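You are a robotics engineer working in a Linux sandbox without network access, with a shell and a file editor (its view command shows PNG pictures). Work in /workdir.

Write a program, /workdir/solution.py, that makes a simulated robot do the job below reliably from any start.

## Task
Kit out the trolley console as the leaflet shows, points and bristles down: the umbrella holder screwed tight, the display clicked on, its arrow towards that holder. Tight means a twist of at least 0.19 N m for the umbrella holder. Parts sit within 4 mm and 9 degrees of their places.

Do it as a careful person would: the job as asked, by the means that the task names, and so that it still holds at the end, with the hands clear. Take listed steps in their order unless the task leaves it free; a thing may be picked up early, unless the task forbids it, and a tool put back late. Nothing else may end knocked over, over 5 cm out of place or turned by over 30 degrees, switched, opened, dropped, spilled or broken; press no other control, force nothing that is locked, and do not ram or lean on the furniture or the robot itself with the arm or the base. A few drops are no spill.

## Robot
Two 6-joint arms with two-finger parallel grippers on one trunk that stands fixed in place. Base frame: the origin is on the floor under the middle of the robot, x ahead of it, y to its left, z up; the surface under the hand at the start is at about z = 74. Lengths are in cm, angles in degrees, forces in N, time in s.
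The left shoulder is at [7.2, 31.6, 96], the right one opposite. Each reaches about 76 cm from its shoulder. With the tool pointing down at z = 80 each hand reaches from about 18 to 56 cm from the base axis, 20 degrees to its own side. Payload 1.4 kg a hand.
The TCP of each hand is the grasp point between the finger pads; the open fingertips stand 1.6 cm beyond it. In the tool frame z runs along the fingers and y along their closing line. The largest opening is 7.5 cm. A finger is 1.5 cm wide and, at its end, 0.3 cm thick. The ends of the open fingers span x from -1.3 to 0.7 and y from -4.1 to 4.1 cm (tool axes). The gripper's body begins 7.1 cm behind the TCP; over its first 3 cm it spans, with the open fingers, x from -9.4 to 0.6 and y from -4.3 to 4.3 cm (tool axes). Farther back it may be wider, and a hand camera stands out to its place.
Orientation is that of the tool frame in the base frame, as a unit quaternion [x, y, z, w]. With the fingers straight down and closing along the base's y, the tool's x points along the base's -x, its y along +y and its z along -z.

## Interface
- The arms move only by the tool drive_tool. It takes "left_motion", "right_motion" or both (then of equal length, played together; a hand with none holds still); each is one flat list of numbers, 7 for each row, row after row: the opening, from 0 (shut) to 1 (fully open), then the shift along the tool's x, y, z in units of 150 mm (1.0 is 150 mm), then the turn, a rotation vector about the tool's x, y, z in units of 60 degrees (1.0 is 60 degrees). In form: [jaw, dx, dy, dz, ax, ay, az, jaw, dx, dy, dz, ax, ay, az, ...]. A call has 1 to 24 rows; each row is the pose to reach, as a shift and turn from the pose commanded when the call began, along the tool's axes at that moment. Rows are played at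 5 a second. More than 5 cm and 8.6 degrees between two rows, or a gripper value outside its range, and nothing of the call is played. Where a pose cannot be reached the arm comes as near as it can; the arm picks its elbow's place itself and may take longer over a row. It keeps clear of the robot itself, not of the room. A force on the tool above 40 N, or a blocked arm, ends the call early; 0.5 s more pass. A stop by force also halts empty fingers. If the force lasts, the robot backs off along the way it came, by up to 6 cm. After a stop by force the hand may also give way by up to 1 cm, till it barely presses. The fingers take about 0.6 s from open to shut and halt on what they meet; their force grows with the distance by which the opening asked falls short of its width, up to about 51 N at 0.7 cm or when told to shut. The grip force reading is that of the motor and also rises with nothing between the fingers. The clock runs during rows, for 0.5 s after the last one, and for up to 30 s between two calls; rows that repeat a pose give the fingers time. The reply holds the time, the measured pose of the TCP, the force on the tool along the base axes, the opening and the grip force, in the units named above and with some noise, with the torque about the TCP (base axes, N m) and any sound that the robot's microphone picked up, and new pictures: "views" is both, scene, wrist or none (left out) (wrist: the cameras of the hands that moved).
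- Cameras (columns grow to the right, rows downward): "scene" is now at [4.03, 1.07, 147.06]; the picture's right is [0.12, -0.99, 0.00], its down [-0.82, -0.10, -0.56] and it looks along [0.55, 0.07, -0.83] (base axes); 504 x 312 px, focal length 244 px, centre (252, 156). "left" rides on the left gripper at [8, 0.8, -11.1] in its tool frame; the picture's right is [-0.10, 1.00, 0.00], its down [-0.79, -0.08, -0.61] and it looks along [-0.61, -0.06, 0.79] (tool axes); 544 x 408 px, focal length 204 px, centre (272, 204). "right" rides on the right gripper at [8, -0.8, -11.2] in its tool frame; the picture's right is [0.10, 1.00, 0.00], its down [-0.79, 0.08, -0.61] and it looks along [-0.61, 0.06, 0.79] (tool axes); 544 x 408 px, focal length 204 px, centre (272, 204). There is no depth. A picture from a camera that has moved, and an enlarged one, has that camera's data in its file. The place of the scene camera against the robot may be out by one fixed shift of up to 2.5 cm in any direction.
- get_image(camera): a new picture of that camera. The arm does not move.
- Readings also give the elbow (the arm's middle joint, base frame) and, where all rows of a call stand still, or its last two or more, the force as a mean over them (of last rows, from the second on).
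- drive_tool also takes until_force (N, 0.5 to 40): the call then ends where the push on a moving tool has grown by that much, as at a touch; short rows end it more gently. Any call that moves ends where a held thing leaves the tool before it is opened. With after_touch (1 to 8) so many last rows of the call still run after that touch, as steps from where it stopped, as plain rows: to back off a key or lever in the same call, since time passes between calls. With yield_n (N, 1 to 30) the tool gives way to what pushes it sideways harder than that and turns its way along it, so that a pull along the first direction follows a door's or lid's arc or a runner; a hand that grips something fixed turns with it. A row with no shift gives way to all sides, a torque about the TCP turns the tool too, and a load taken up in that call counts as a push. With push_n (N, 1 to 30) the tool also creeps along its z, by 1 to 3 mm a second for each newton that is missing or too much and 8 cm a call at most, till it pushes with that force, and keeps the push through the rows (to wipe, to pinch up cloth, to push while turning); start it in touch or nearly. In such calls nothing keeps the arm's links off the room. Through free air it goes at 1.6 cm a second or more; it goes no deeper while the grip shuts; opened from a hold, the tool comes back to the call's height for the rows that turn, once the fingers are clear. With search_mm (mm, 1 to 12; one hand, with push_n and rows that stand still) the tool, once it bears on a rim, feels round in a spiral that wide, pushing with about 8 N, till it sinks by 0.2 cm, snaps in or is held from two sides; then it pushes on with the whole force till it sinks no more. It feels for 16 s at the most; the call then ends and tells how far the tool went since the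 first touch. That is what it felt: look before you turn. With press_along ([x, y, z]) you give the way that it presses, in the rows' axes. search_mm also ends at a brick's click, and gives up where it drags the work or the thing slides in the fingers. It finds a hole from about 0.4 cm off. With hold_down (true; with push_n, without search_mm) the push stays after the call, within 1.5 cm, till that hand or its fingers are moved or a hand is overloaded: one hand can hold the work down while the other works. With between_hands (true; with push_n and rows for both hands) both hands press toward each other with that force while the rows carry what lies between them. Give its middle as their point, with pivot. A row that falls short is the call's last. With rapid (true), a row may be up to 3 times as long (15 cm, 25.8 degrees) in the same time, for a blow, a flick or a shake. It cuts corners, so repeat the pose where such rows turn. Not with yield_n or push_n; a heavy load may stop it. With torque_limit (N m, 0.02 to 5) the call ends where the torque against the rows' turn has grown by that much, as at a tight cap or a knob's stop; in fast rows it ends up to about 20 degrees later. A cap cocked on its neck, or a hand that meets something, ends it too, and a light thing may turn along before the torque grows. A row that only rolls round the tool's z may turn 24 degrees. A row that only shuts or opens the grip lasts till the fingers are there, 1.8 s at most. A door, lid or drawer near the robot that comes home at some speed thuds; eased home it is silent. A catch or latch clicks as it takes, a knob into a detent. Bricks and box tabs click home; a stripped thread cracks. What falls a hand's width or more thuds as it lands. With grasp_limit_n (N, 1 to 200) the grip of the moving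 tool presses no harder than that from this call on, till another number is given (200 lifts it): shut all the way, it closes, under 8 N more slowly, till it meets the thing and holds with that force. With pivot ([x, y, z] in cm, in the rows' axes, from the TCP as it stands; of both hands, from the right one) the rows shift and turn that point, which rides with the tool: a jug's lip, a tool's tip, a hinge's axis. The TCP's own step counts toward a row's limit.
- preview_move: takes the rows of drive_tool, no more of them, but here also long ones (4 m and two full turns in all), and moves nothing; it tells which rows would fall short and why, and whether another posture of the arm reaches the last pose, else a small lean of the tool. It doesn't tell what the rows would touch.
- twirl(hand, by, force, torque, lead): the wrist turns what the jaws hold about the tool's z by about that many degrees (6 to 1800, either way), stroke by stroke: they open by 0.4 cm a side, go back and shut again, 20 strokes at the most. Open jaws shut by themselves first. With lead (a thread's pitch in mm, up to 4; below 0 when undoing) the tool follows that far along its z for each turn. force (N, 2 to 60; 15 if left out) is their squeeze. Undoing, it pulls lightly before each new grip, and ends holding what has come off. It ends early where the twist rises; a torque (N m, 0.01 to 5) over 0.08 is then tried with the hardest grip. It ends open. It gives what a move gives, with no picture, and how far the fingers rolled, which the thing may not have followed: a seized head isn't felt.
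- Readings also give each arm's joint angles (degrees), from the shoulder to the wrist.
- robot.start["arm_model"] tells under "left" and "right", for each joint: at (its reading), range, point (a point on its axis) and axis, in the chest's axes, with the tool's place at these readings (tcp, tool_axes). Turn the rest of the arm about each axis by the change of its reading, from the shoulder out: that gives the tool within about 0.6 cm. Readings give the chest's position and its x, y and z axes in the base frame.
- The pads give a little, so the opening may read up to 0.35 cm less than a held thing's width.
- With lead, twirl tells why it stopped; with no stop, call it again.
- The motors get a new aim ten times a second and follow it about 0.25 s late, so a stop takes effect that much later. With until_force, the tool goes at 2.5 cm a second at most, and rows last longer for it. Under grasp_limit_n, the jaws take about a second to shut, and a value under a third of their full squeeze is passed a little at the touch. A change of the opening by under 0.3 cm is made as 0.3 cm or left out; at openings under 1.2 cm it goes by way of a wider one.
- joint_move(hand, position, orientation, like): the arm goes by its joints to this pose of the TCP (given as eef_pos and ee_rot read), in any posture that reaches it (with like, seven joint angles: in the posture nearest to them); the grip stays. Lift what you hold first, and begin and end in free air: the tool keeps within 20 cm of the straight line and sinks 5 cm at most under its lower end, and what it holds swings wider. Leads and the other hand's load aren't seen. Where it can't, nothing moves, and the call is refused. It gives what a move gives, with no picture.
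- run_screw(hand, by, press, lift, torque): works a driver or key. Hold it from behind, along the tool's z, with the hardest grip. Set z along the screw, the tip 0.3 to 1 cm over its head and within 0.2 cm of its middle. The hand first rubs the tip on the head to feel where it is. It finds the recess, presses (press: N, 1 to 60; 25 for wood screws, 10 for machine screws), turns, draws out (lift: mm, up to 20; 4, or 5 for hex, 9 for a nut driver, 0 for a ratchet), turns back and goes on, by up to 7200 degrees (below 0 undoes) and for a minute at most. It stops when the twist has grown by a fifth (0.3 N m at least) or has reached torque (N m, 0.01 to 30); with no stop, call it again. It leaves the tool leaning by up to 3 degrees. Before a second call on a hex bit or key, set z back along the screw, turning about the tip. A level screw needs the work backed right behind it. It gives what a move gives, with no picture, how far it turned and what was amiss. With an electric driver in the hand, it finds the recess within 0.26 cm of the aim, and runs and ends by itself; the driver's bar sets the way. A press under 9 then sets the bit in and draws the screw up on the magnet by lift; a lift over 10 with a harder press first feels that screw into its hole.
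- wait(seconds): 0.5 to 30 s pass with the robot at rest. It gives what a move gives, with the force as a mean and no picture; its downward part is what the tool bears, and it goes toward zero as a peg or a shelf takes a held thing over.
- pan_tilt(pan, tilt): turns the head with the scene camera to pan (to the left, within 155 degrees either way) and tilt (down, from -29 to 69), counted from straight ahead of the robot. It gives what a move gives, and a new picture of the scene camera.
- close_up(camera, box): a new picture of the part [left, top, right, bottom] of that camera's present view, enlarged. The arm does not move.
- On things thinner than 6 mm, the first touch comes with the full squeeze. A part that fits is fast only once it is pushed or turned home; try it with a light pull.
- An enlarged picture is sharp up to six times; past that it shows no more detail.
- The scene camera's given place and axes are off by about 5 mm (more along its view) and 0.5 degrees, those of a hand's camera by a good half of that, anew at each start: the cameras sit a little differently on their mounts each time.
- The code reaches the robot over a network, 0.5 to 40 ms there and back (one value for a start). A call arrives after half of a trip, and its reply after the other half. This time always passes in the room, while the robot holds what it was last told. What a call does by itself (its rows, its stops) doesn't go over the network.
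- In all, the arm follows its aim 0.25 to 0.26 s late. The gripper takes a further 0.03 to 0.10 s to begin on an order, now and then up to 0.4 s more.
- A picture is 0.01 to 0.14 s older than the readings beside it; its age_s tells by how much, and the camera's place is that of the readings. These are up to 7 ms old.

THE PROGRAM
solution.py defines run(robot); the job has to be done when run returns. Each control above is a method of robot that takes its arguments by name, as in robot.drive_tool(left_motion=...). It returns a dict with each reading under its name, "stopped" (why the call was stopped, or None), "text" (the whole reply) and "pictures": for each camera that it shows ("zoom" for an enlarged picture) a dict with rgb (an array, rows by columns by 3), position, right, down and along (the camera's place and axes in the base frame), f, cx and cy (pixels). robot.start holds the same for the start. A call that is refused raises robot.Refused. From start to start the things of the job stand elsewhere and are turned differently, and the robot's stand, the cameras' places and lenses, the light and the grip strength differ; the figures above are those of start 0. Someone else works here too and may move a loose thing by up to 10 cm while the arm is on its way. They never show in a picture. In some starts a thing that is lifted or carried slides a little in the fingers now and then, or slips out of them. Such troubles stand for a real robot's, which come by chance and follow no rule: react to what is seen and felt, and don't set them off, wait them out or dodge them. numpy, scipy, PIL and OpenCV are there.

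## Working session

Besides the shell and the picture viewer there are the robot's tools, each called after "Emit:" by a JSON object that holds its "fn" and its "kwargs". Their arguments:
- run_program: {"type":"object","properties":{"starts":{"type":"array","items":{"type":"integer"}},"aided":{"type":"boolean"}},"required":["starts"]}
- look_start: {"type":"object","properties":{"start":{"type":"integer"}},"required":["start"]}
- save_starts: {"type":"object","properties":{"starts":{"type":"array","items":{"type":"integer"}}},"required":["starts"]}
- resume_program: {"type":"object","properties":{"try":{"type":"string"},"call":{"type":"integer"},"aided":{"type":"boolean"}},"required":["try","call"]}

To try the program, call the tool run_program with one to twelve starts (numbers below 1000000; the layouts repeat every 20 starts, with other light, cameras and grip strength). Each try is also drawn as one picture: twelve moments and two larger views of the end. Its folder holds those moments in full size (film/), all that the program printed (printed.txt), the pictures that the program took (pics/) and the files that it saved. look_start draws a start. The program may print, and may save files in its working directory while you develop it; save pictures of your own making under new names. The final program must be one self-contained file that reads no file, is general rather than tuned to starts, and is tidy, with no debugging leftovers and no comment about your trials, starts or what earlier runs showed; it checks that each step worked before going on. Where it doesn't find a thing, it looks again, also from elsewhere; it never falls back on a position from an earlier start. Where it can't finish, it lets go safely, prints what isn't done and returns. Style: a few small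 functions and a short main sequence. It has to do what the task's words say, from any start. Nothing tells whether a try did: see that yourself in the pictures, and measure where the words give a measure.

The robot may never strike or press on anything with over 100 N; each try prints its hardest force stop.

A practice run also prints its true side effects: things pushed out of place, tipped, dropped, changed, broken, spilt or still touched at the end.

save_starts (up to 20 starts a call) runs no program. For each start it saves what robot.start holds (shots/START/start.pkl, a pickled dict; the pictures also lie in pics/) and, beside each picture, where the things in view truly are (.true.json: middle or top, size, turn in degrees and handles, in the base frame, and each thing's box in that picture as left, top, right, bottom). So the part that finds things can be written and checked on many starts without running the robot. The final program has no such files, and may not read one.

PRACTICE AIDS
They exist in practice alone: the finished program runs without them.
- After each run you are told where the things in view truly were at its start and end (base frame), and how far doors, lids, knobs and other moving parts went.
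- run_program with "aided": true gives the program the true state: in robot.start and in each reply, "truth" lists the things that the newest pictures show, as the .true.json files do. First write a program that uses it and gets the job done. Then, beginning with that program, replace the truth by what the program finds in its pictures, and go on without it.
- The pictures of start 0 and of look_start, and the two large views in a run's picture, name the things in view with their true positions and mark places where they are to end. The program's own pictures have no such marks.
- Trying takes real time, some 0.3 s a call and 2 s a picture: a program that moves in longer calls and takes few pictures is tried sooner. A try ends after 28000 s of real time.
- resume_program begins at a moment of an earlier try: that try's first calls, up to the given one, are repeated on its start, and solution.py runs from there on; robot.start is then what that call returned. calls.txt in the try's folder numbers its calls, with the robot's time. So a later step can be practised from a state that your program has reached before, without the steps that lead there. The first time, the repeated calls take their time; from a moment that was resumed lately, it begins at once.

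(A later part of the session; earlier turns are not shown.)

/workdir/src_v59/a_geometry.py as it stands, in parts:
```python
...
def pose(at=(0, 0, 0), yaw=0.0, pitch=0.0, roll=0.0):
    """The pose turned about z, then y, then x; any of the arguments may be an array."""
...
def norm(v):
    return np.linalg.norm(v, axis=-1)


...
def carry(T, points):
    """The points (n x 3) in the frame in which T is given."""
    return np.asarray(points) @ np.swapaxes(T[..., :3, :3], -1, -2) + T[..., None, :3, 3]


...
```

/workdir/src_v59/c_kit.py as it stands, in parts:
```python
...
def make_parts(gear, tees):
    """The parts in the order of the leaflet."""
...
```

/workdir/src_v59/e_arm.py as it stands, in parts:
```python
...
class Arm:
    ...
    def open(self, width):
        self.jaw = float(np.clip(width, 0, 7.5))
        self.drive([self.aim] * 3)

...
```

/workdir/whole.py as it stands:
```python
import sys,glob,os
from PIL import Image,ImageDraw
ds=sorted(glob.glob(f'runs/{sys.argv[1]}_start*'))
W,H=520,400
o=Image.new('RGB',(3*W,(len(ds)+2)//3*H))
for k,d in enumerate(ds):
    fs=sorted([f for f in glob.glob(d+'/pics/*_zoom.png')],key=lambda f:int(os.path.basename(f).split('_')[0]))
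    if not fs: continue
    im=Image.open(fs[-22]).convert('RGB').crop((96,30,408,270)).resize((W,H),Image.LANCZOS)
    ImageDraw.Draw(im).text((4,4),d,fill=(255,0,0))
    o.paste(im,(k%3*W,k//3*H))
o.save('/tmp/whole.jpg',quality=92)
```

```bash
cd /workdir && cat > inc.py <<'E'
# pictures round the first long run of close-ups (a search)
import sys,glob,os
from PIL import Image,ImageDraw
rows=[]
for d in sys.argv[1:]:
    L=[l.split() for l in open(d+'/calls.txt')]
    calls=[int(l[0]) for l in L if l[3] in('close_up','get_image','pan_tilt')]
    fs=sorted([f for f in glob.glob(d+'/pics/*.png') if not os.path.basename(f).startswith('000')],key=lambda f:int(os.path.basename(f).split('_')[0]))
    kinds=''.join('z' if l[3]=='close_up' else 'd' for l in L)
    k=kinds.find('z'*10,40)+1
    i=calls.index(k)
    print(d,k)
    rows.append([(calls[j],fs[j]) for j in (0,i-6,i-5,i-3,i-1,i+1)])
W,H=520,330
o=Image.new('RGB',(3*W,2*H*len(rows)))
for r,row in enumerate(rows):
    for k,(c,f) in enumerate(row):
        im=Image.open(f).convert('RGB'); im.thumbnail((W,H))
        ImageDraw.Draw(im).text((4,4),f'{sys.argv[1+r]} call {c}',fill=(255,0,0))
        o.paste(im,(k%3*W,(2*r+k//3)*H))
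o.save('/tmp/inc.jpg',quality=88)
E
python3 inc.py runs/059_start200 runs/059_start201 runs/059_start206
```

```text
runs/059_start200 168
runs/059_start201 168
runs/059_start206 205
```

View /tmp/inc.jpg

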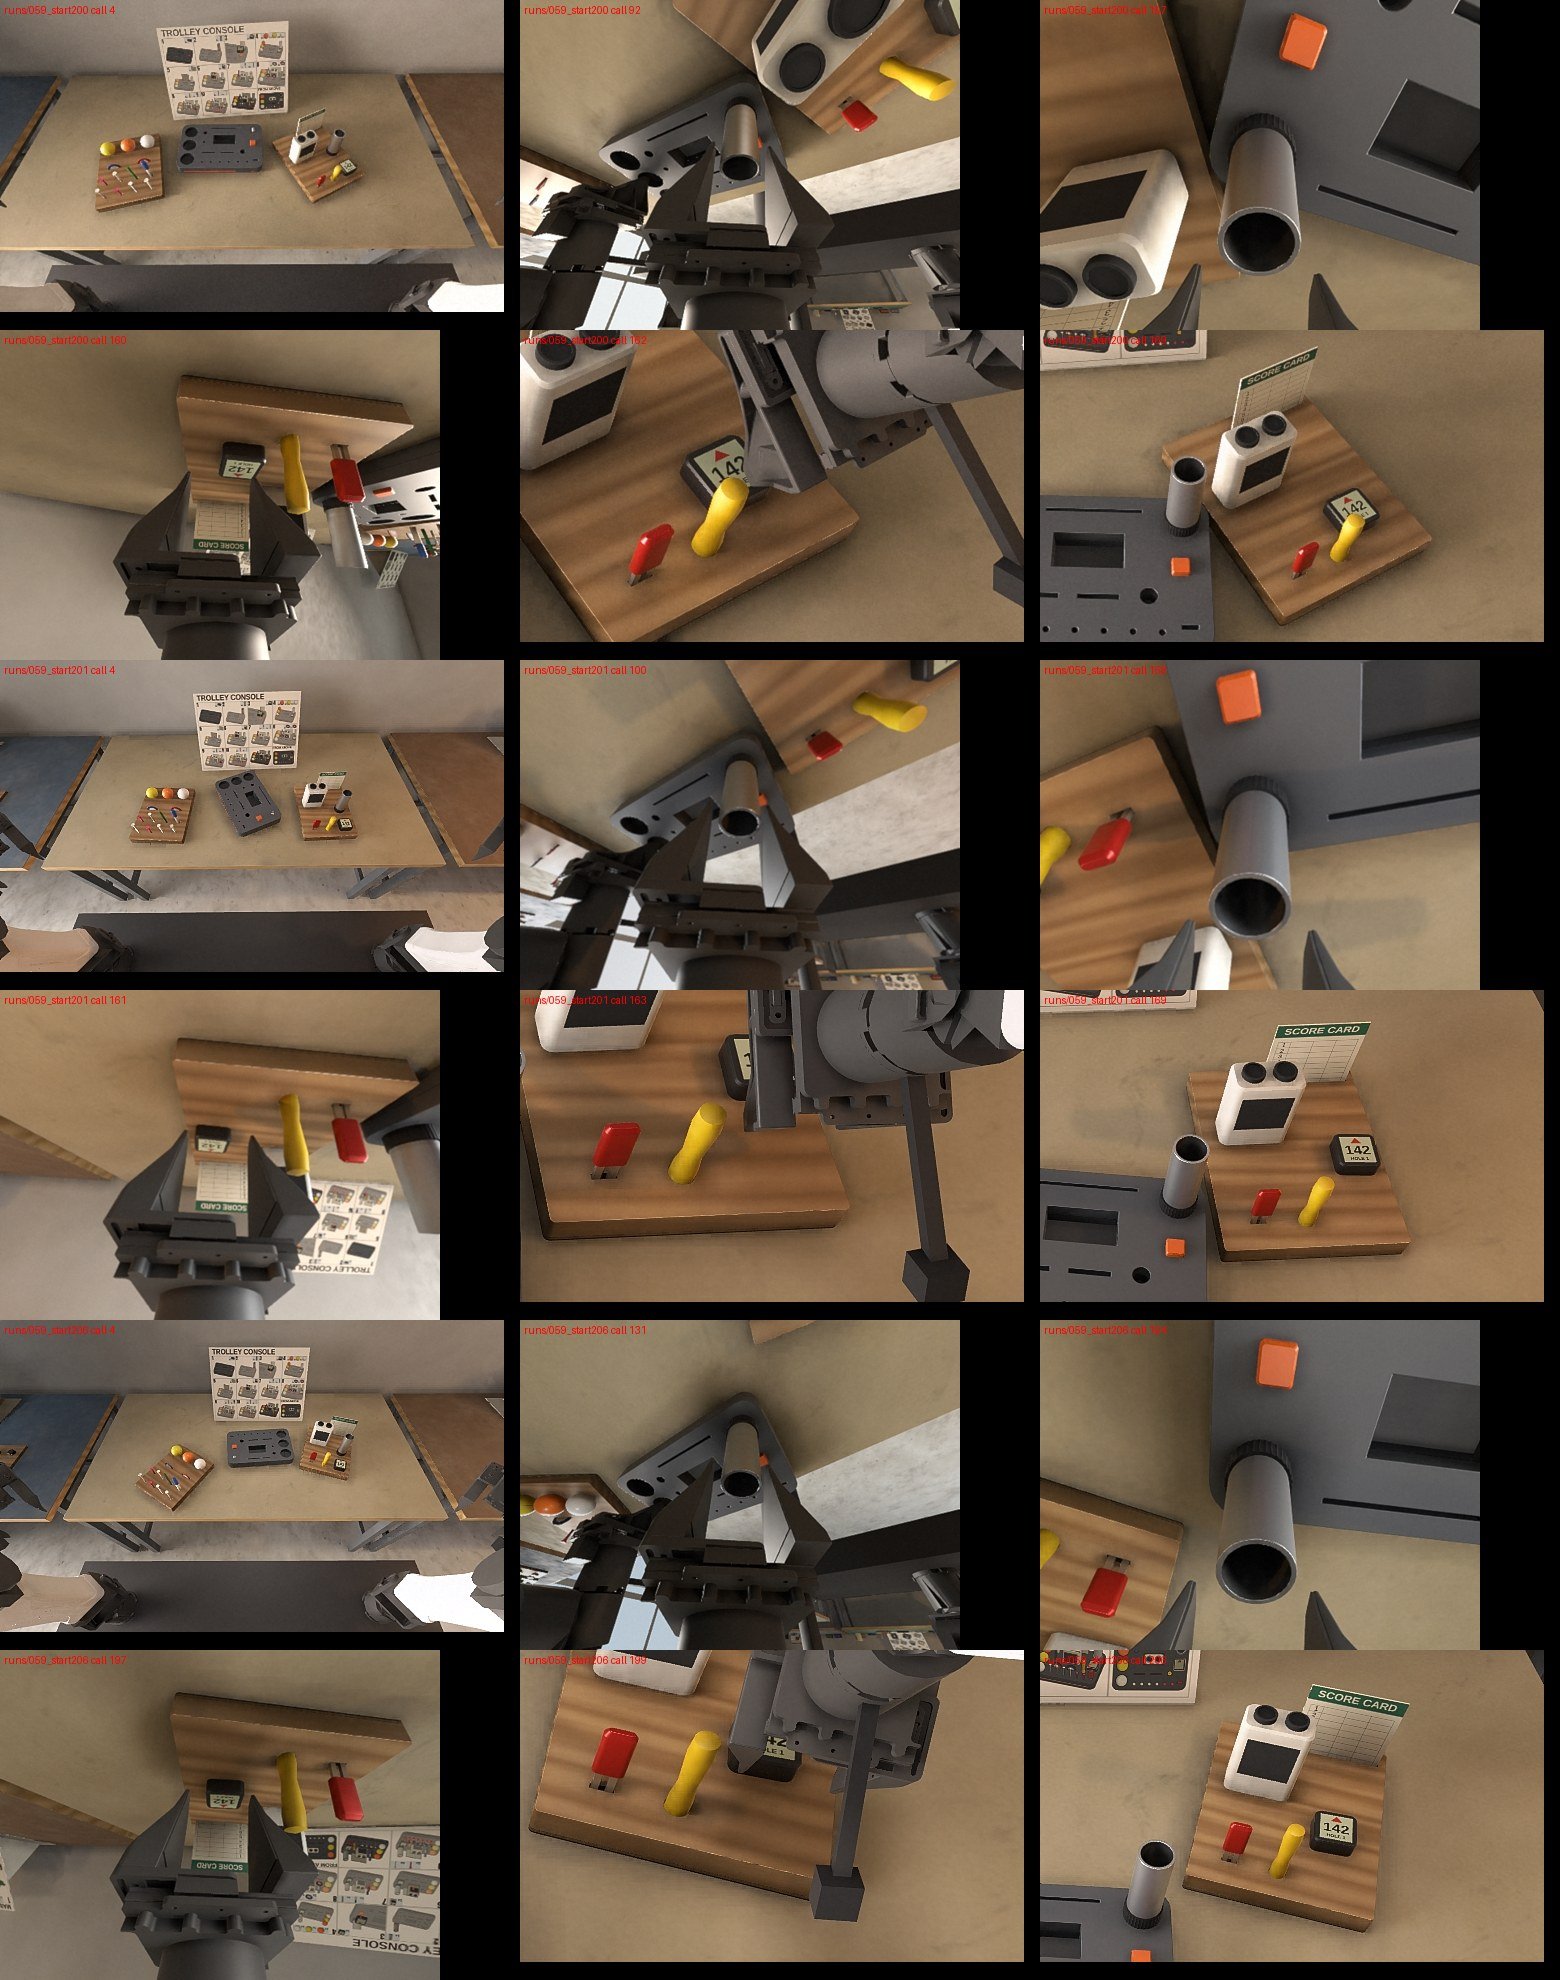

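Emit:
{"fn": "run_program", "kwargs": {"starts": [210,211,212,213,214,215,216,217,218,219]}}

```text
start 210: the program ran to its end; ended at 1070 s after 850 calls; force stops 0; side effects: none; picture: runs/060_start210/film.png
truly, at the start (base frame, cm): trolley console middle [58.0, -0.3, 76.4], turned 158.0 degrees; match ball middle [63.8, 26.2, 78.0], turned -160.0 degrees; match ball middle [59.7, 37.9, 78.0], turned -110.0 degrees; match ball middle [61.7, 32.0, 78.0], turned -60.0 degrees; long tee middle [43.7, 32.6, 77.9], turned -70.0 degrees; long tee middle [46.7, 24.3, 77.9], turned -70.0 degrees; long tee middle [48.1, 20.2, 77.9], turned -70.0 degrees; long tee middle [49.4, 30.0, 77.9], turned -70.0 degrees; short tee middle [45.2, 28.5, 77.1], turned -70.0 degrees; short tee middle [47.9, 34.1, 77.1], turned -70.0 degrees; score pencil middle [50.8, 25.9, 78.9], turned -70.0 degrees; marker pen middle [52.4, 21.7, 79.2], turned -70.0 degrees; marker chip middle [56.8, 25.6, 76.4], turned -70.0 degrees; marker chip middle [53.8, 34.0, 76.4], turned -70.0 degrees; pitch fork middle [51.4, -28.2, 78.2], turned -80.0 degrees; groove cleaner middle [52.2, -33.1, 78.9], turned -80.0 degrees
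truly, at the end (base frame, cm): trolley console middle [43.6, -3.6, 76.4], turned -93.0 degrees; match ball middle [38.8, 7.0, 78.1], turned -143.0 degrees; match ball middle [44.2, 6.6, 78.1], turned -88.0 degrees; match ball middle [49.6, 6.2, 78.1], turned -143.0 degrees; long tee middle [37.2, -0.5, 78.3], turned 25.0 degrees; long tee middle [37.1, -3.4, 78.3], turned 25.0 degrees; long tee middle [36.8, -6.1, 78.3], turned -125.0 degrees; long tee middle [37.4, 2.2, 78.3], turned -125.0 degrees; short tee middle [36.5, -11.7, 77.5], turned -78.0 degrees; short tee middle [36.7, -8.9, 77.5], turned -108.0 degrees; score pencil middle [45.1, 2.0, 79.2], turned -124.0 degrees; marker pen middle [48.9, 1.5, 79.6], turned -78.0 degrees; marker chip middle [40.9, 0.5, 78.0], turned -93.0 degrees; marker chip middle [40.4, -5.5, 78.0], turned -94.0 degrees; pitch fork middle [37.0, -14.4, 78.6], turned 86.0 degrees; groove cleaner middle [40.4, -10.6, 79.4], turned 37.0 degrees
The console is kitted out.

start 211: the program ran to its end; ended at 1127 s after 862 calls; force stops 0; side effects: none; picture: runs/060_start211/film.png
truly, at the start (base frame, cm): trolley console middle [54.4, 10.5, 76.4], turned 52.0 degrees; match ball middle [60.9, 34.0, 78.0], turned -175.0 degrees; match ball middle [59.7, 46.4, 78.0], turned -125.0 degrees; match ball middle [60.3, 40.2, 78.0], turned -75.0 degrees; long tee middle [43.0, 45.2, 77.9], turned -85.0 degrees; long tee middle [43.8, 36.5, 77.9], turned -85.0 degrees; long tee middle [44.2, 32.1, 77.9], turned -85.0 degrees; long tee middle [47.8, 41.3, 77.9], turned -85.0 degrees; short tee middle [43.4, 40.8, 77.1], turned -85.0 degrees; short tee middle [47.4, 45.6, 77.1], turned -85.0 degrees;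 score pencil middle [48.2, 37.0, 78.9], turned -85.0 degrees; marker pen middle [48.7, 32.5, 79.2], turned -85.0 degrees; marker chip middle [53.9, 35.2, 76.4], turned -85.0 degrees; marker chip middle [53.1, 44.1, 76.4], turned -85.0 degrees; pitch fork middle [54.9, -16.2, 78.2], turned -86.0 degrees; groove cleaner middle [55.2, -21.2, 78.9], turned -86.0 degrees
truly, at the end (base frame, cm): trolley console middle [43.5, 0.0, 76.4], turned -96.0 degrees; match ball middle [39.3, 10.8, 78.1], turned -126.0 degrees; match ball middle [44.8, 10.3, 78.1], turned -146.0 degrees; match ball middle [50.2, 9.6, 78.1], turned 134.0 degrees; long tee middle [37.3, 3.3, 78.3], turned -127.0 degrees; long tee middle [37.0, 0.7, 78.3], turned 54.0 degrees; long tee middle [36.6, -2.1, 78.3], turned -96.0 degrees; long tee middle [37.6, 6.2, 78.3], turned 53.0 degrees; short tee middle [36.1, -7.7, 77.5], turned -81.0 degrees; short tee middle [36.4, -4.9, 77.5], turned -127.0 degrees; score pencil middle [45.3, 5.3, 79.3], turned 54.0 degrees; marker pen middle [49.1, 4.9, 79.6], turned -51.0 degrees; marker chip middle [41.0, 4.2, 78.0], turned -97.0 degrees; marker chip middle [40.3, -1.7, 78.0], turned -96.0 degrees; pitch fork middle [36.5, -10.4, 78.6], turned -97.0 degrees; groove cleaner middle [40.0, -6.9, 79.4], turned 46.0 degrees
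The console is kitted out.

start 212: the program ran to its end; ended at 1046 s after 833 calls; force stops 0; side effects: none; picture: runs/060_start212/film.png
truly, at the start (base frame, cm): trolley console middle [52.1, -15.9, 76.4], turned -150.0 degrees; match ball middle [63.8, 15.6, 78.0], turned -152.0 degrees; match ball middle [57.9, 26.5, 78.0], turned -102.0 degrees; match ball middle [60.8, 21.1, 78.0], turned -52.0 degrees; long tee middle [42.9, 18.9, 77.9], turned -62.0 degrees; long tee middle [47.1, 11.1, 77.9], turned -62.0 degrees; long tee middle [49.2, 7.3, 77.9], turned -62.0 degrees; long tee middle [49.0, 17.2, 77.9], turned -62.0 degrees; short tee middle [45.0, 15.0, 77.1], turned -62.0 degrees; short tee middle [46.9, 21.0, 77.1], turned -62.0 degrees; score pencil middle [51.0, 13.3, 78.9], turned -62.0 degrees; marker pen middle [53.2, 9.4, 79.2], turned -62.0 degrees; marker chip middle [57.0, 13.9, 76.4], turned -62.0 degrees; marker chip middle [52.7, 21.9, 76.4], turned -62.0 degrees; pitch fork middle [49.3, -37.9, 78.2], turned -86.0 degrees; groove cleaner middle [49.6, -42.9, 78.9], turned -86.0 degrees
truly, at the end (base frame, cm): trolley console middle [43.5, -11.5, 76.4], turned -93.0 degrees; match ball middle [38.7, -1.1, 78.1], turned -153.0 degrees; match ball middle [44.0, -1.2, 78.1], turned 137.0 degrees; match ball middle [49.3, -1.5, 78.1], turned -93.0 degrees; long tee middle [37.1, -8.4, 78.3], turned 57.0 degrees; long tee middle [36.9, -11.3, 78.3], turned -93.0 degrees; long tee middle [36.8, -14.1, 78.3], turned -93.0 degrees; long tee middle [37.2, -5.7, 78.3], turned -93.0 degrees; short tee middle [36.5, -19.6, 77.5], turned -168.0 degrees; short tee middle [36.6, -16.9, 77.5], turned -33.0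 degrees; score pencil middle [45.0, -6.1, 79.3], turned -93.0 degrees; marker pen middle [48.8, -6.2, 79.6], turned -48.0 degrees; marker chip middle [40.7, -7.4, 78.0], turned -93.0 degrees; marker chip middle [40.3, -13.4, 78.0], turned -93.0 degrees; pitch fork middle [36.9, -22.4, 78.6], turned -94.0 degrees; groove cleaner middle [40.3, -18.6, 79.4], turned -101.0 degrees
The console is kitted out.

start 213: the program ran to its end; ended at 1011 s after 789 calls; force stops 0; side effects: none; picture: runs/060_start213/film.png
truly, at the start (base frame, cm): trolley console middle [51.5, -0.7, 76.4], turned 40.0 degrees; match ball middle [57.2, 19.9, 78.0], turned 174.0 degrees; match ball middle [58.5, 32.3, 78.0], turned -136.0 degrees; match ball middle [57.9, 26.1, 78.0], turned -86.0 degrees; long tee middle [41.9, 34.5, 77.9], turned -96.0 degrees; long tee middle [40.9, 25.7, 77.9], turned -96.0 degrees; long tee middle [40.4, 21.3, 77.9], turned -96.0 degrees; long tee middle [45.9, 29.6, 77.9], turned -96.0 degrees; short tee middle [41.4, 30.1, 77.1], turned -96.0 degrees; short tee middle [46.3, 34.0, 77.1], turned -96.0 degrees; score pencil middle [45.3, 25.3, 78.9], turned -96.0 degrees; marker pen middle [44.9, 20.8, 79.2], turned -96.0 degrees; marker chip middle [50.6, 22.4, 76.4], turned -96.0 degrees; marker chip middle [51.6, 31.4, 76.4], turned -96.0 degrees; pitch fork middle [36.2, -28.7, 78.2], turned -76.0 degrees; groove cleaner middle [37.4, -33.6, 78.9], turned -76.0 degrees
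truly, at the end (base frame, cm): trolley console middle [41.0, -3.0, 76.4], turned -96.0 degrees; match ball middle [36.6, 7.6, 78.1], turned -125.0 degrees; match ball middle [41.9, 7.1, 78.1], turned -76.0 degrees; match ball middle [47.3, 6.5, 78.1], turned -40.0 degrees; long tee middle [34.7, 0.4, 78.3], turned -20.0 degrees; long tee middle [34.4, -2.5, 78.3], turned -20.0 degrees; long tee middle [34.1, -5.3, 78.3], turned -170.0 degrees; long tee middle [34.9, 3.1, 78.3], turned -20.0 degrees; short tee middle [33.6, -10.9, 77.5], turned -170.0 degrees; short tee middle [33.9, -8.1, 77.5], turned -141.0 degrees; score pencil middle [42.8, 2.5, 79.2], turned -21.0 degrees; marker pen middle [46.5, 1.9, 79.6], turned -126.0 degrees; marker chip middle [38.4, 1.2, 78.0], turned -96.0 degrees; marker chip middle [37.7, -5.0, 78.0], turned -95.0 degrees; pitch fork middle [34.0, -13.6, 78.6], turned 83.0 degrees; groove cleaner middle [37.5, -9.9, 79.4], turned 25.0 degrees
The console is kitted out.

start 214: the program ran to its end; ended at 1057 s after 837 calls; force stops 0; side effects: none; picture: runs/060_start214/film.png
truly, at the start (base frame, cm): trolley console middle [49.6, -18.5, 76.4], turned -169.0 degrees; match ball middle [56.7, 4.8, 78.0], turned 154.0 degrees; match ball middle [62.1, 15.9, 78.0], turned -156.0 degrees; match ball middle [59.4, 10.4, 78.0], turned -106.0 degrees; long tee middle [47.1, 23.6, 77.9], turned -116.0 degrees; long tee middle [43.3, 15.6, 77.9], turned -116.0 degrees; long tee middle [41.4, 11.7, 77.9], turned -116.0 degrees; long tee middle [49.3, 17.7, 77.9], turned -116.0 degrees; short tee middle [45.2, 19.6, 77.1], turned -116.0 degrees; short tee middle [51.2, 21.6, 77.1], turned -116.0 degrees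; score pencil middle [47.3, 13.8, 78.9], turned -116.0 degrees; marker pen middle [45.5, 9.7, 79.2], turned -116.0 degrees; marker chip middle [51.4, 9.3, 76.4], turned -116.0 degrees; marker chip middle [55.2, 17.4, 76.4], turned -116.0 degrees; pitch fork middle [36.3, -38.0, 78.2], turned -94.0 degrees; groove cleaner middle [35.9, -42.9, 78.9], turned -94.0 degrees
truly, at the end (base frame, cm): trolley console middle [39.0, -9.1, 76.4], turned -95.0 degrees; match ball middle [34.4, 1.6, 78.1], turned -168.0 degrees; match ball middle [40.1, 1.1, 78.1], turned -137.0 degrees; match ball middle [45.2, 0.5, 78.1], turned 171.0 degrees; long tee middle [32.7, -5.9, 78.3], turned 23.0 degrees; long tee middle [32.4, -8.6, 78.3], turned -37.0 degrees; long tee middle [32.1, -11.3, 78.3], turned -127.0 degrees; long tee middle [33.0, -3.0, 78.3], turned -37.0 degrees; short tee middle [31.6, -17.0, 77.5], turned -95.0 degrees; short tee middle [31.9, -14.1, 77.5], turned 55.0 degrees; score pencil middle [40.6, -3.7, 79.2], turned -36.0 degrees; marker pen middle [44.4, -4.1, 79.6], turned -80.0 degrees; marker chip middle [36.3, -4.9, 78.0], turned -96.0 degrees; marker chip middle [35.8, -11.1, 78.0], turned 85.0 degrees; pitch fork middle [32.0, -19.7, 78.6], turned 85.0 degrees; groove cleaner middle [35.5, -16.0, 79.4], turned 40.0 degrees
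The console is kitted out.

start 215: the program ran to its end; ended at 1128 s after 910 calls; force stops 0; side effects: none; picture: runs/060_start215/film.png
truly, at the start (base frame, cm): trolley console middle [65.5, -4.0, 76.4], turned -20.0 degrees; match ball middle [63.9, 21.6, 78.0], turned -176.0 degrees; match ball middle [63.0, 33.9, 78.0], turned -126.0 degrees; match ball middle [63.5, 27.8, 78.0], turned -76.0 degrees; long tee middle [46.3, 33.2, 77.9], turned -86.0 degrees; long tee middle [46.8, 24.4, 77.9], turned -86.0 degrees; long tee middle [47.1, 20.0, 77.9], turned -86.0 degrees; long tee middle [51.0, 29.1, 77.9], turned -86.0 degrees; short tee middle [46.6, 28.8, 77.1], turned -86.0 degrees; short tee middle [50.7, 33.5, 77.1], turned -86.0 degrees; score pencil middle [51.3, 24.8, 78.9], turned -86.0 degrees; marker pen middle [51.6, 20.3, 79.2], turned -86.0 degrees; marker chip middle [57.0, 22.9, 76.4], turned -86.0 degrees; marker chip middle [56.4, 31.9, 76.4], turned -86.0 degrees; pitch fork middle [53.1, -26.0, 78.2], turned -89.0 degrees; groove cleaner middle [53.1, -31.0, 78.9], turned -89.0 degrees
truly, at the end (base frame, cm): trolley console middle [46.2, -3.6, 76.4], turned -96.0 degrees; match ball middle [41.8, 7.2, 78.1], turned -166.0 degrees; match ball middle [47.3, 6.6, 78.1], turned -103.0 degrees; match ball middle [52.7, 5.8, 78.1], turned -161.0 degrees; long tee middle [39.9, -0.3, 78.3], turned -157.0 degrees; long tee middle [39.6, -3.0, 78.3], turned -157.0 degrees; long tee middle [39.4, -5.8, 78.3], turned -157.0 degrees; long tee middle [40.3, 2.6, 78.3], turned -157.0 degrees; short tee middle [38.7, -11.4, 77.5], turned -80.0 degrees; short tee middle [39.0, -8.6, 77.5], turned 69.0 degrees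; score pencil middle [48.0, 1.8, 79.3], turned -156.0 degrees; marker pen middle [51.8, 1.3, 79.6], turned -111.0 degrees; marker chip middle [43.6, 0.6, 78.0], turned -96.0 degrees; marker chip middle [42.9, -5.4, 78.0], turned -96.0 degrees; pitch fork middle [39.1, -14.1, 78.6], turned 84.0 degrees; groove cleaner middle [42.6, -10.5, 79.4], turned 91.0 degrees
The console is kitted out.

start 216: the program ran to its end; ended at 1069 s after 851 calls; force stops 0; side effects: none; picture: runs/060_start216/film.png
truly, at the start (base frame, cm): trolley console middle [50.7, 3.9, 76.4], turned 89.0 degrees; match ball middle [62.0, 38.5, 78.0], turned -146.0 degrees; match ball middle [55.1, 48.8, 78.0], turned -96.0 degrees; match ball middle [58.5, 43.6, 78.0], turned -46.0 degrees; long tee middle [40.9, 39.8, 77.9], turned -56.0 degrees; long tee middle [45.8, 32.5, 77.9], turned -56.0 degrees; long tee middle [48.2, 28.8, 77.9], turned -56.0 degrees; long tee middle [47.1, 38.7, 77.9], turned -56.0 degrees; short tee middle [43.3, 36.2, 77.1], turned -56.0 degrees; short tee middle [44.6, 42.3, 77.1], turned -56.0 degrees; score pencil middle [49.4, 35.0, 78.9], turned -56.0 degrees; marker pen middle [51.9, 31.3, 79.2], turned -56.0 degrees; marker chip middle [55.3, 36.2, 76.4], turned -56.0 degrees; marker chip middle [50.3, 43.7, 76.4], turned -56.0 degrees; groove cleaner middle [46.0, -21.8, 78.9], turned -96.0 degrees; laser finder middle [58.0, -19.4, 81.5], turned -96.0 degrees
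truly, at the end (base frame, cm): trolley console middle [41.6, 3.2, 76.4], turned -102.0 degrees; match ball middle [38.5, 14.3, 78.1], turned -147.0 degrees; match ball middle [43.7, 13.2, 78.1], turned -173.0 degrees; match ball middle [48.9, 12.0, 78.1], turned -81.0 degrees; long tee middle [35.7, 7.2, 78.3], turned -71.0 degrees; long tee middle [35.1, 4.5, 78.3], turned -72.0 degrees; long tee middle [34.5, 1.8, 78.3], turned -72.0 degrees; long tee middle [36.3, 9.9, 78.3], turned -72.0 degrees; short tee middle [33.4, -3.7, 77.5], turned -177.0 degrees; short tee middle [33.9, -1.0, 77.5], turned -133.0 degrees; score pencil middle [43.8, 8.3, 79.2], turned -72.0 degrees; marker pen middle [47.6, 7.6, 79.6], turned -177.0 degrees; marker chip middle [39.5, 7.7, 78.0], turned -102.0 degrees; marker chip middle [38.2, 1.8, 78.0], turned -102.0 degrees; pitch fork middle [33.4, -6.4, 78.6], turned -103.0 degrees; groove cleaner middle [37.3, -3.2, 79.4], turned 24.0 degrees
The console is kitted out.

start 217: the program ran to its end; ended at 969 s after 781 calls; force stops 0; side effects: none; picture: runs/060_start217/film.png
truly, at the start (base frame, cm): trolley console middle [49.5, 0.1, 76.4], turned 0.0 degrees; match ball middle [47.6, 16.6, 78.0], turned -179.0 degrees; match ball middle [47.4, 29.0, 78.0], turned -129.0 degrees; match ball middle [47.5, 22.8, 78.0], turned -79.0 degrees; long tee middle [30.6, 29.1, 77.9], turned -89.0 degrees; long tee middle [30.8, 20.3, 77.9], turned -89.0 degrees; long tee middle [30.8, 15.9, 77.9], turned -89.0 degrees; long tee middle [35.2, 24.8, 77.9], turned -89.0 degrees; short tee middle [30.7, 24.7, 77.1], turned -89.0 degrees; short tee middle [35.1, 29.2, 77.1], turned -89.0 degrees; score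 pencil middle [35.2, 20.4, 78.9], turned -89.0 degrees; marker pen middle [35.4, 16.0, 79.2], turned -89.0 degrees; marker chip middle [40.8, 18.2, 76.4], turned -89.0 degrees; marker chip middle [40.7, 27.2, 76.4], turned -89.0 degrees; pitch fork middle [36.5, -26.5, 78.2], turned -111.0 degrees; groove cleaner middle [34.6, -31.1, 78.9], turned -111.0 degrees
truly, at the end (base frame, cm): trolley console middle [40.6, -2.6, 76.4], turned -96.0 degrees; match ball middle [36.2, 8.1, 78.1], turned -141.0 degrees; match ball middle [41.6, 7.6, 78.1], turned -106.0 degrees; match ball middle [46.9, 7.1, 78.1], turned -41.0 degrees; long tee middle [34.3, 0.8, 78.3], turned 11.0 degrees; long tee middle [34.1, -2.0, 78.3], turned -50.0 degrees; long tee middle [33.8, -4.9, 78.3], turned -140.0 degrees; long tee middle [34.6, 3.6, 78.3], turned 11.0 degrees; short tee middle [33.5, -7.6, 77.5], turned -126.0 degrees; score pencil middle [42.2, 2.7, 79.2], turned 10.0 degrees; marker pen middle [46.1, 2.4, 79.6], turned -95.0 degrees; marker chip middle [38.0, 1.6, 78.0], turned -96.0 degrees; marker chip middle [37.4, -4.3, 78.0], turned -95.0 degrees; pitch fork middle [33.5, -13.2, 78.6], turned -97.0 degrees; groove cleaner middle [37.1, -9.5, 79.3], turned -66.0 degrees; laser finder middle [42.7, -3.8, 79.9], turned -95.0 degrees
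The console is kitted out.

start 218: the program ran to its end; ended at 1123 s after 868 calls; force stops 0; side effects: none; picture: runs/060_start218/film.png
truly, at the start (base frame, cm): trolley console middle [54.2, -0.9, 76.4], turned 80.0 degrees; match ball middle [60.1, 19.8, 78.0], turned 164.0 degrees; match ball middle [63.4, 31.7, 78.0], turned -146.0 degrees; match ball middle [61.8, 25.8, 78.0], turned -96.0 degrees; long tee middle [47.4, 36.6, 77.9], turned -106.0 degrees; long tee middle [45.0, 28.1, 77.9], turned -106.0 degrees; long tee middle [43.8, 23.9, 77.9], turned -106.0 degrees; long tee middle [50.5, 31.2, 77.9], turned -106.0 degrees; short tee middle [46.2, 32.4, 77.1], turned -106.0 degrees; short tee middle [51.7, 35.4, 77.1], turned -106.0 degrees; score pencil middle [49.3, 27.0, 78.9], turned -106.0 degrees; marker pen middle [48.1, 22.7, 79.2], turned -106.0 degrees; marker chip middle [54.0, 23.3, 76.4], turned -106.0 degrees; marker chip middle [56.4, 32.0, 76.4], turned -106.0 degrees; pitch fork middle [39.2, -28.7, 78.2], turned -78.0 degrees; groove cleaner middle [40.1, -33.6, 78.9], turned -78.0 degrees
truly, at the end (base frame, cm): trolley console middle [43.6, -4.5, 76.4], turned -94.0 degrees; match ball middle [38.9, 6.0, 78.1], turned 176.0 degrees; match ball middle [44.3, 5.6, 78.1], turned -134.0 degrees; match ball middle [49.6, 5.3, 78.1], turned 111.0 degrees; long tee middle [37.2, -1.4, 78.3], turned -155.0 degrees; long tee middle [36.9, -4.1, 78.3], turned -154.0 degrees; long tee middle [36.7, -7.0, 78.3], turned -154.0 degrees; long tee middle [37.4, 1.3, 78.3], turned -155.0 degrees; short tee middle [36.4, -12.6, 77.5], turned 101.0 degrees; short tee middle [36.6, -9.8, 77.5], turned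 -139.0 degrees; score pencil middle [45.0, 0.9, 79.2], turned -19.0 degrees; marker pen middle [49.0, 0.6, 79.6], turned -109.0 degrees; marker chip middle [40.8, -0.4, 78.0], turned -94.0 degrees; marker chip middle [40.4, -6.6, 78.0], turned 86.0 degrees; pitch fork middle [36.9, -15.3, 78.6], turned 86.0 degrees; groove cleaner middle [40.3, -11.5, 79.4], turned -116.0 degrees
The console is kitted out.

start 219: the program ran to its end; ended at 1113 s after 853 calls; force stops 0; side effects: none; picture: runs/060_start219/film.png
truly, at the start (base frame, cm): trolley console middle [57.4, -6.2, 76.4], turned -168.0 degrees; match ball middle [59.6, 17.7, 78.0], turned 167.0 degrees; match ball middle [62.5, 29.8, 78.0], turned -143.0 degrees; match ball middle [61.1, 23.7, 78.0], turned -93.0 degrees; long tee middle [46.2, 34.0, 77.9], turned -103.0 degrees; long tee middle [44.2, 25.5, 77.9], turned -103.0 degrees; long tee middle [43.2, 21.2, 77.9], turned -103.0 degrees; long tee middle [49.6, 28.7, 77.9], turned -103.0 degrees; short tee middle [45.2, 29.7, 77.1], turned -103.0 degrees; short tee middle [50.6, 33.0, 77.1], turned -103.0 degrees; score pencil middle [48.5, 24.5, 78.9], turned -103.0 degrees; marker pen middle [47.6, 20.1, 79.2], turned -103.0 degrees; marker chip middle [53.4, 21.0, 76.4], turned -103.0 degrees; marker chip middle [55.5, 29.8, 76.4], turned -103.0 degrees; pitch fork middle [49.1, -26.1, 78.2], turned -96.0 degrees; groove cleaner middle [48.5, -31.1, 78.9], turned -96.0 degrees
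truly, at the end (base frame, cm): trolley console middle [42.9, -2.8, 76.4], turned -93.0 degrees; match ball middle [38.1, 7.7, 78.1], turned -124.0 degrees; match ball middle [43.4, 7.3, 78.1], turned -164.0 degrees; match ball middle [48.8, 7.0, 78.1], turned 143.0 degrees; long tee middle [36.5, 0.2, 78.3], turned 42.0 degrees; long tee middle [36.3, -2.5, 78.3], turned 42.0 degrees; long tee middle [36.2, -5.4, 78.3], turned -108.0 degrees; long tee middle [36.6, 3.1, 78.3], turned 42.0 degrees; short tee middle [35.9, -8.1, 77.5], turned -139.0 degrees; score pencil middle [44.2, 2.6, 79.2], turned 42.0 degrees; marker pen middle [48.1, 2.3, 79.6], turned -63.0 degrees; marker chip middle [40.1, 1.3, 78.0], turned -93.0 degrees; marker chip middle [39.7, -4.7, 78.0], turned -94.0 degrees; pitch fork middle [36.2, -13.7, 78.6], turned -92.0 degrees; groove cleaner middle [39.6, -9.9, 79.4], turned -114.0 degrees; laser finder middle [44.9, -4.0, 79.9], turned -93.0 degrees
The console is kitted out.
```

```bash
cd /workdir && python3 whole.py 060
```

```text
(no output)
```

View /tmp/whole.jpg

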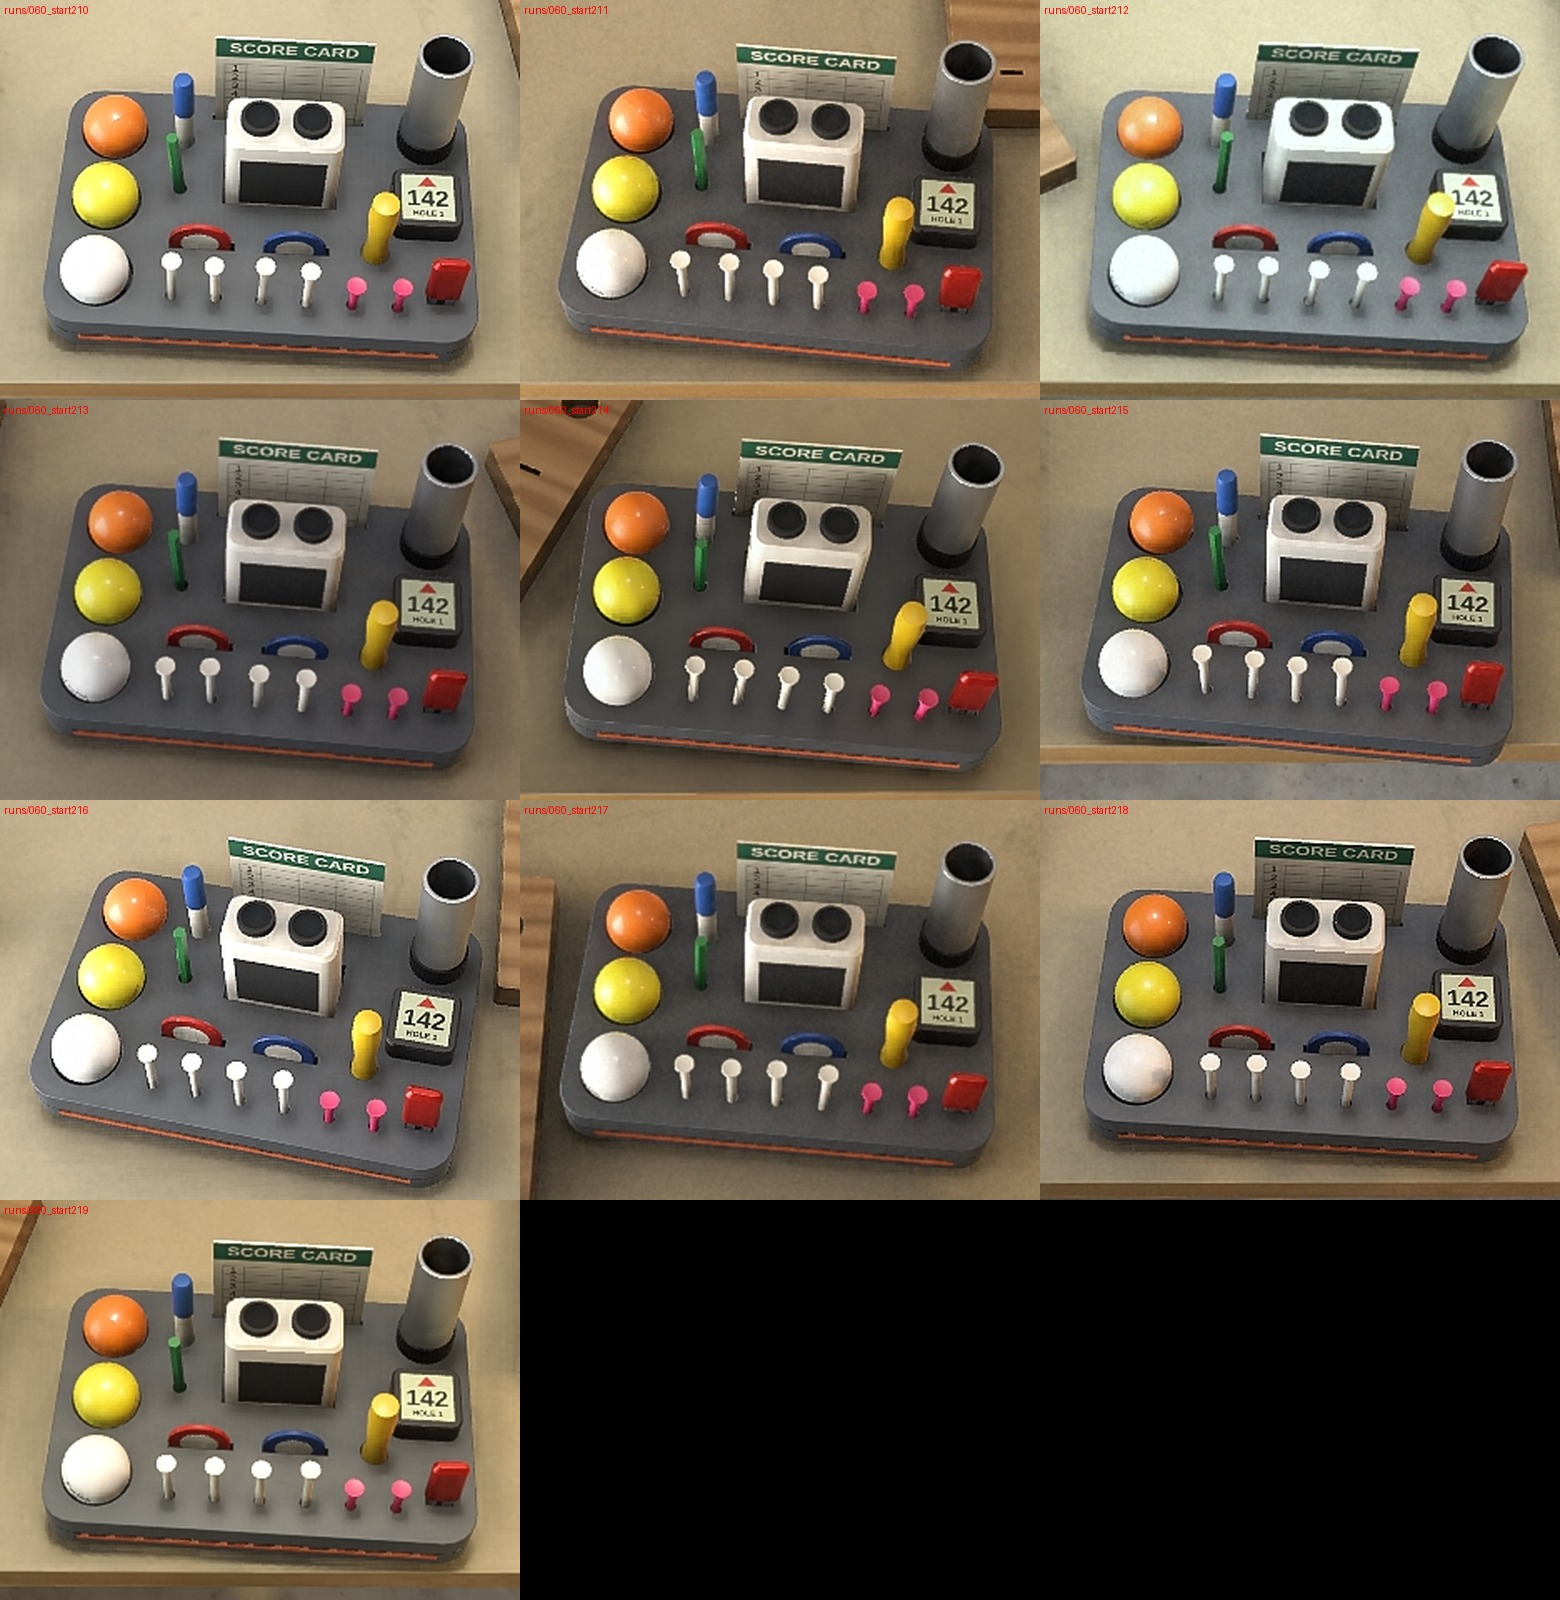

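```bash
cd /workdir && cat > meas60.py <<'E'
import numpy as np, solution as S
D={
210:(43.6,-3.6,-93,"38.8 7.0 78.1 44.2 6.6 78.1 49.6 6.2 78.1 37.2 -0.5 78.3 37.1 -3.4 78.3 36.8 -6.1 78.3 37.4 2.2 78.3 36.5 -11.7 77.5 36.7 -8.9 77.5 45.1 2.0 79.2 48.9 1.5 79.6 40.9 0.5 78.0 40.4 -5.5 78.0 37.0 -14.4 78.6 40.4 -10.6 79.4"),
211:(43.5,0,-96,"39.3 10.8 78.1 44.8 10.3 78.1 50.2 9.6 78.1 37.3 3.3 78.3 37.0 0.7 78.3 36.6 -2.1 78.3 37.6 6.2 78.3 36.1 -7.7 77.5 36.4 -4.9 77.5 45.3 5.3 79.3 49.1 4.9 79.6 41.0 4.2 78.0 40.3 -1.7 78.0 36.5 -10.4 78.6 40.0 -6.9 79.4"),
212:(43.5,-11.5,-93,"38.7 -1.1 78.1 44.0 -1.2 78.1 49.3 -1.5 78.1 37.1 -8.4 78.3 36.9 -11.3 78.3 36.8 -14.1 78.3 37.2 -5.7 78.3 36.5 -19.6 77.5 36.6 -16.9 77.5 45.0 -6.1 79.3 48.8 -6.2 79.6 40.7 -7.4 78.0 40.3 -13.4 78.0 36.9 -22.4 78.6 40.3 -18.6 79.4"),
213:(41.0,-3.0,-96,"36.6 7.6 78.1 41.9 7.1 78.1 47.3 6.5 78.1 34.7 0.4 78.3 34.4 -2.5 78.3 34.1 -5.3 78.3 34.9 3.1 78.3 33.6 -10.9 77.5 33.9 -8.1 77.5 42.8 2.5 79.2 46.5 1.9 79.6 38.4 1.2 78.0 37.7 -5.0 78.0 34.0 -13.6 78.6 37.5 -9.9 79.4"),
214:(39.0,-9.1,-95,"34.4 1.6 78.1 40.1 1.1 78.1 45.2 0.5 78.1 32.7 -5.9 78.3 32.4 -8.6 78.3 32.1 -11.3 78.3 33.0 -3.0 78.3 31.6 -17.0 77.5 31.9 -14.1 77.5 40.6 -3.7 79.2 44.4 -4.1 79.6 36.3 -4.9 78.0 35.8 -11.1 78.0 32.0 -19.7 78.6 35.5 -16.0 79.4"),
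215:(46.2,-3.6,-96,"41.8 7.2 78.1 47.3 6.6 78.1 52.7 5.8 78.1 39.9 -0.3 78.3 39.6 -3.0 78.3 39.4 -5.8 78.3 40.3 2.6 78.3 38.7 -11.4 77.5 39.0 -8.6 77.5 48.0 1.8 79.3 51.8 1.3 79.6 43.6 0.6 78.0 42.9 -5.4 78.0 39.1 -14.1 78.6 42.6 -10.5 79.4"),
216:(41.6,3.2,-102,"38.5 14.3 78.1 43.7 13.2 78.1 48.9 12.0 78.1 35.7 7.2 78.3 35.1 4.5 78.3 34.5 1.8 78.3 36.3 9.9 78.3 33.4 -3.7 77.5 33.9 -1.0 77.5 43.8 8.3 79.2 47.6 7.6 79.6 39.5 7.7 78.0 38.2 1.8 78.0 33.4 -6.4 78.6 37.3 -3.2 79.4"),
217:(40.6,-2.6,-96,"36.2 8.1 78.1 41.6 7.6 78.1 46.9 7.1 78.1 34.3 0.8 78.3 34.1 -2.0 78.3 33.8 -4.9 78.3 34.6 3.6 78.3 33.5 -7.6 77.5 42.2 2.7 79.2 46.1 2.4 79.6 38.0 1.6 78.0 37.4 -4.3 78.0 33.5 -13.2 78.6 37.1 -9.5 79.3 42.7 -3.8 79.9"),
218:(43.6,-4.5,-94,"38.9 6.0 78.1 44.3 5.6 78.1 49.6 5.3 78.1 37.2 -1.4 78.3 36.9 -4.1 78.3 36.7 -7.0 78.3 37.4 1.3 78.3 36.4 -12.6 77.5 36.6 -9.8 77.5 45.0 0.9 79.2 49.0 0.6 79.6 40.8 -0.4 78.0 40.4 -6.6 78.0 36.9 -15.3 78.6 40.3 -11.5 79.4"),
219:(42.9,-2.8,-93,"38.1 7.7 78.1 43.4 7.3 78.1 48.8 7.0 78.1 36.5 0.2 78.3 36.3 -2.5 78.3 36.2 -5.4 78.3 36.6 3.1 78.3 35.9 -8.1 77.5 44.2 2.6 79.2 48.1 2.3 79.6 40.1 1.3 78.0 39.7 -4.7 78.0 36.2 -13.7 78.6 39.6 -9.9 79.4 44.9 -4.0 79.9"),
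}
P=S.make_parts(None,None)
for s,(x,y,a,t) in D.items():
    T=np.array(t.split(),float).reshape(-1,3); C=S.pose([x,y,74],a)
    W=np.array([S.carry(C@p.place,[p.length/2*S.UP])[0] for p in P])
    d=S.norm(T[:,None]-W); k=d.min(1).argmax()
    print(s,len(set(d.argmin(1))),'parts, worst %.1f mm'%(10*d.min(1).max()),P[d[k].argmin()].name)
E
python3 meas60.py
python3 - <<'E'
L=[l.split() for l in open('/workdir/runs/059_start202/calls.txt')]
out=[];run=[]
t=0
for l in L:
    dt=float(l[1])-t;t=float(l[1])
    if l[3]=='drive_tool': run.append((l[0],round(dt,1)))
    else:
        if len(run)>=8: print(run[0][0],' '.join(str(d) for _,d in run))
        run=[]
E
```

```text
210 15 parts, worst 1.8 mm score pencil
211 15 parts, worst 2.8 mm yellow ball
212 15 parts, worst 1.7 mm blue chip
213 15 parts, worst 1.8 mm yellow ball
214 15 parts, worst 2.2 mm yellow ball
215 15 parts, worst 1.9 mm orange ball
216 15 parts, worst 1.7 mm red chip
217 15 parts, worst 1.9 mm orange ball
218 15 parts, worst 1.9 mm score pencil
219 15 parts, worst 2.0 mm score pencil
32 1.6 1.0 1.1 0.9 1.2 1.0 0.9 0.9 1.0 1.2 1.1 0.9 1.0 1.0 1.2 1.1 0.8 0.7 1.4 0.9 5.4 5.3 1.8
109 1.4 1.2 0.7 0.8 0.7 0.7 0.8 0.7 0.8 0.7 0.8 0.7 0.8 0.7 1.3 1.4 1.3 6.2 2.3 1.2 5.3 2.2 1.3 7.4 2.1 1.4 5.3 2.2 1.3 6.1 2.2 1.3 5.4 2.1 1.4 6.5 2.2 1.2 5.3 2.2 1.3 5.8 2.1 1.4 5.4 2.1 1.4 5.7 2.2 1.3 5.4 2.1 1.4 5.8 2.2 1.3 5.3 2.2 1.3 5.4 0.7 0.8 0.7 0.8 0.7 0.8 0.7 0.8 0.7 0.7 0.9 0.7 0.8 1.3 1.0 5.3 2.2 1.3 1.4 0.7
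211 1.0 1.0 0.9 1.0 2.3 1.8 0.9 1.4 1.1
251 0.9 0.9 1.0 0.9 0.8 1.3 1.4 0.7
279 0.9 0.9 1.0 0.9 0.8 1.3 1.3 0.8
309 1.0 1.0 0.9 1.0 0.7 1.3 1.4 0.7
342 1.4 0.9 1.0 0.9 1.0 0.9 1.0 1.3 1.3 1.0
372 1.3 0.9 1.0 0.9 1.0 0.9 1.0 1.1 1.4 0.7
405 1.0 0.9 1.0 0.9 1.0 0.9 1.0 0.7 1.4 1.3 0.7
436 1.0 0.9 0.9 1.0 0.9 1.0 0.9 1.4 1.3
466 1.0 1.0 0.9 1.0 0.9 0.8 0.7 1.3 1.2
495 1.0 0.9 1.0 0.9 1.0 0.9 1.4 1.1
526 1.2 0.9 1.0 0.9 1.0 0.9 1.0 1.3 1.4
555 1.1 0.9 1.0 0.9 1.0 0.9 1.0 1.1 1.2 0.9 1.0 0.9 1.2 0.8 1.3 1.4
595 0.9 1.0 0.9 0.9 1.2 0.9 1.0 1.1 1.0 0.9 1.0 0.9 1.0 0.9 1.0 1.1 1.2 0.9 1.0 0.9 1.3 1.2
640 1.0 0.9 1.0 0.9 1.1 1.0 1.2 0.9 1.1 1.0 0.9 1.0 0.9 0.9 1.0 1.1 1.0 0.9 1.0 0.9 1.2 1.1
683 1.1 1.0 0.9 1.0 0.9 1.0 0.9 1.4 1.1
712 1.2 0.9 1.0 0.9 1.0 0.9 1.0 1.3 1.2
741 1.1 0.9 1.0 0.9 1.0 0.9 1.0 1.3 1.2
770 1.1 0.9 1.0 0.9 1.0 0.9 1.0 1.1 1.2
```

```bash
cd /workdir && cp audit.py solution.py && tail -1 runs/060_start211/calls.txt
```

```text
862 1127.4 s close_up
```

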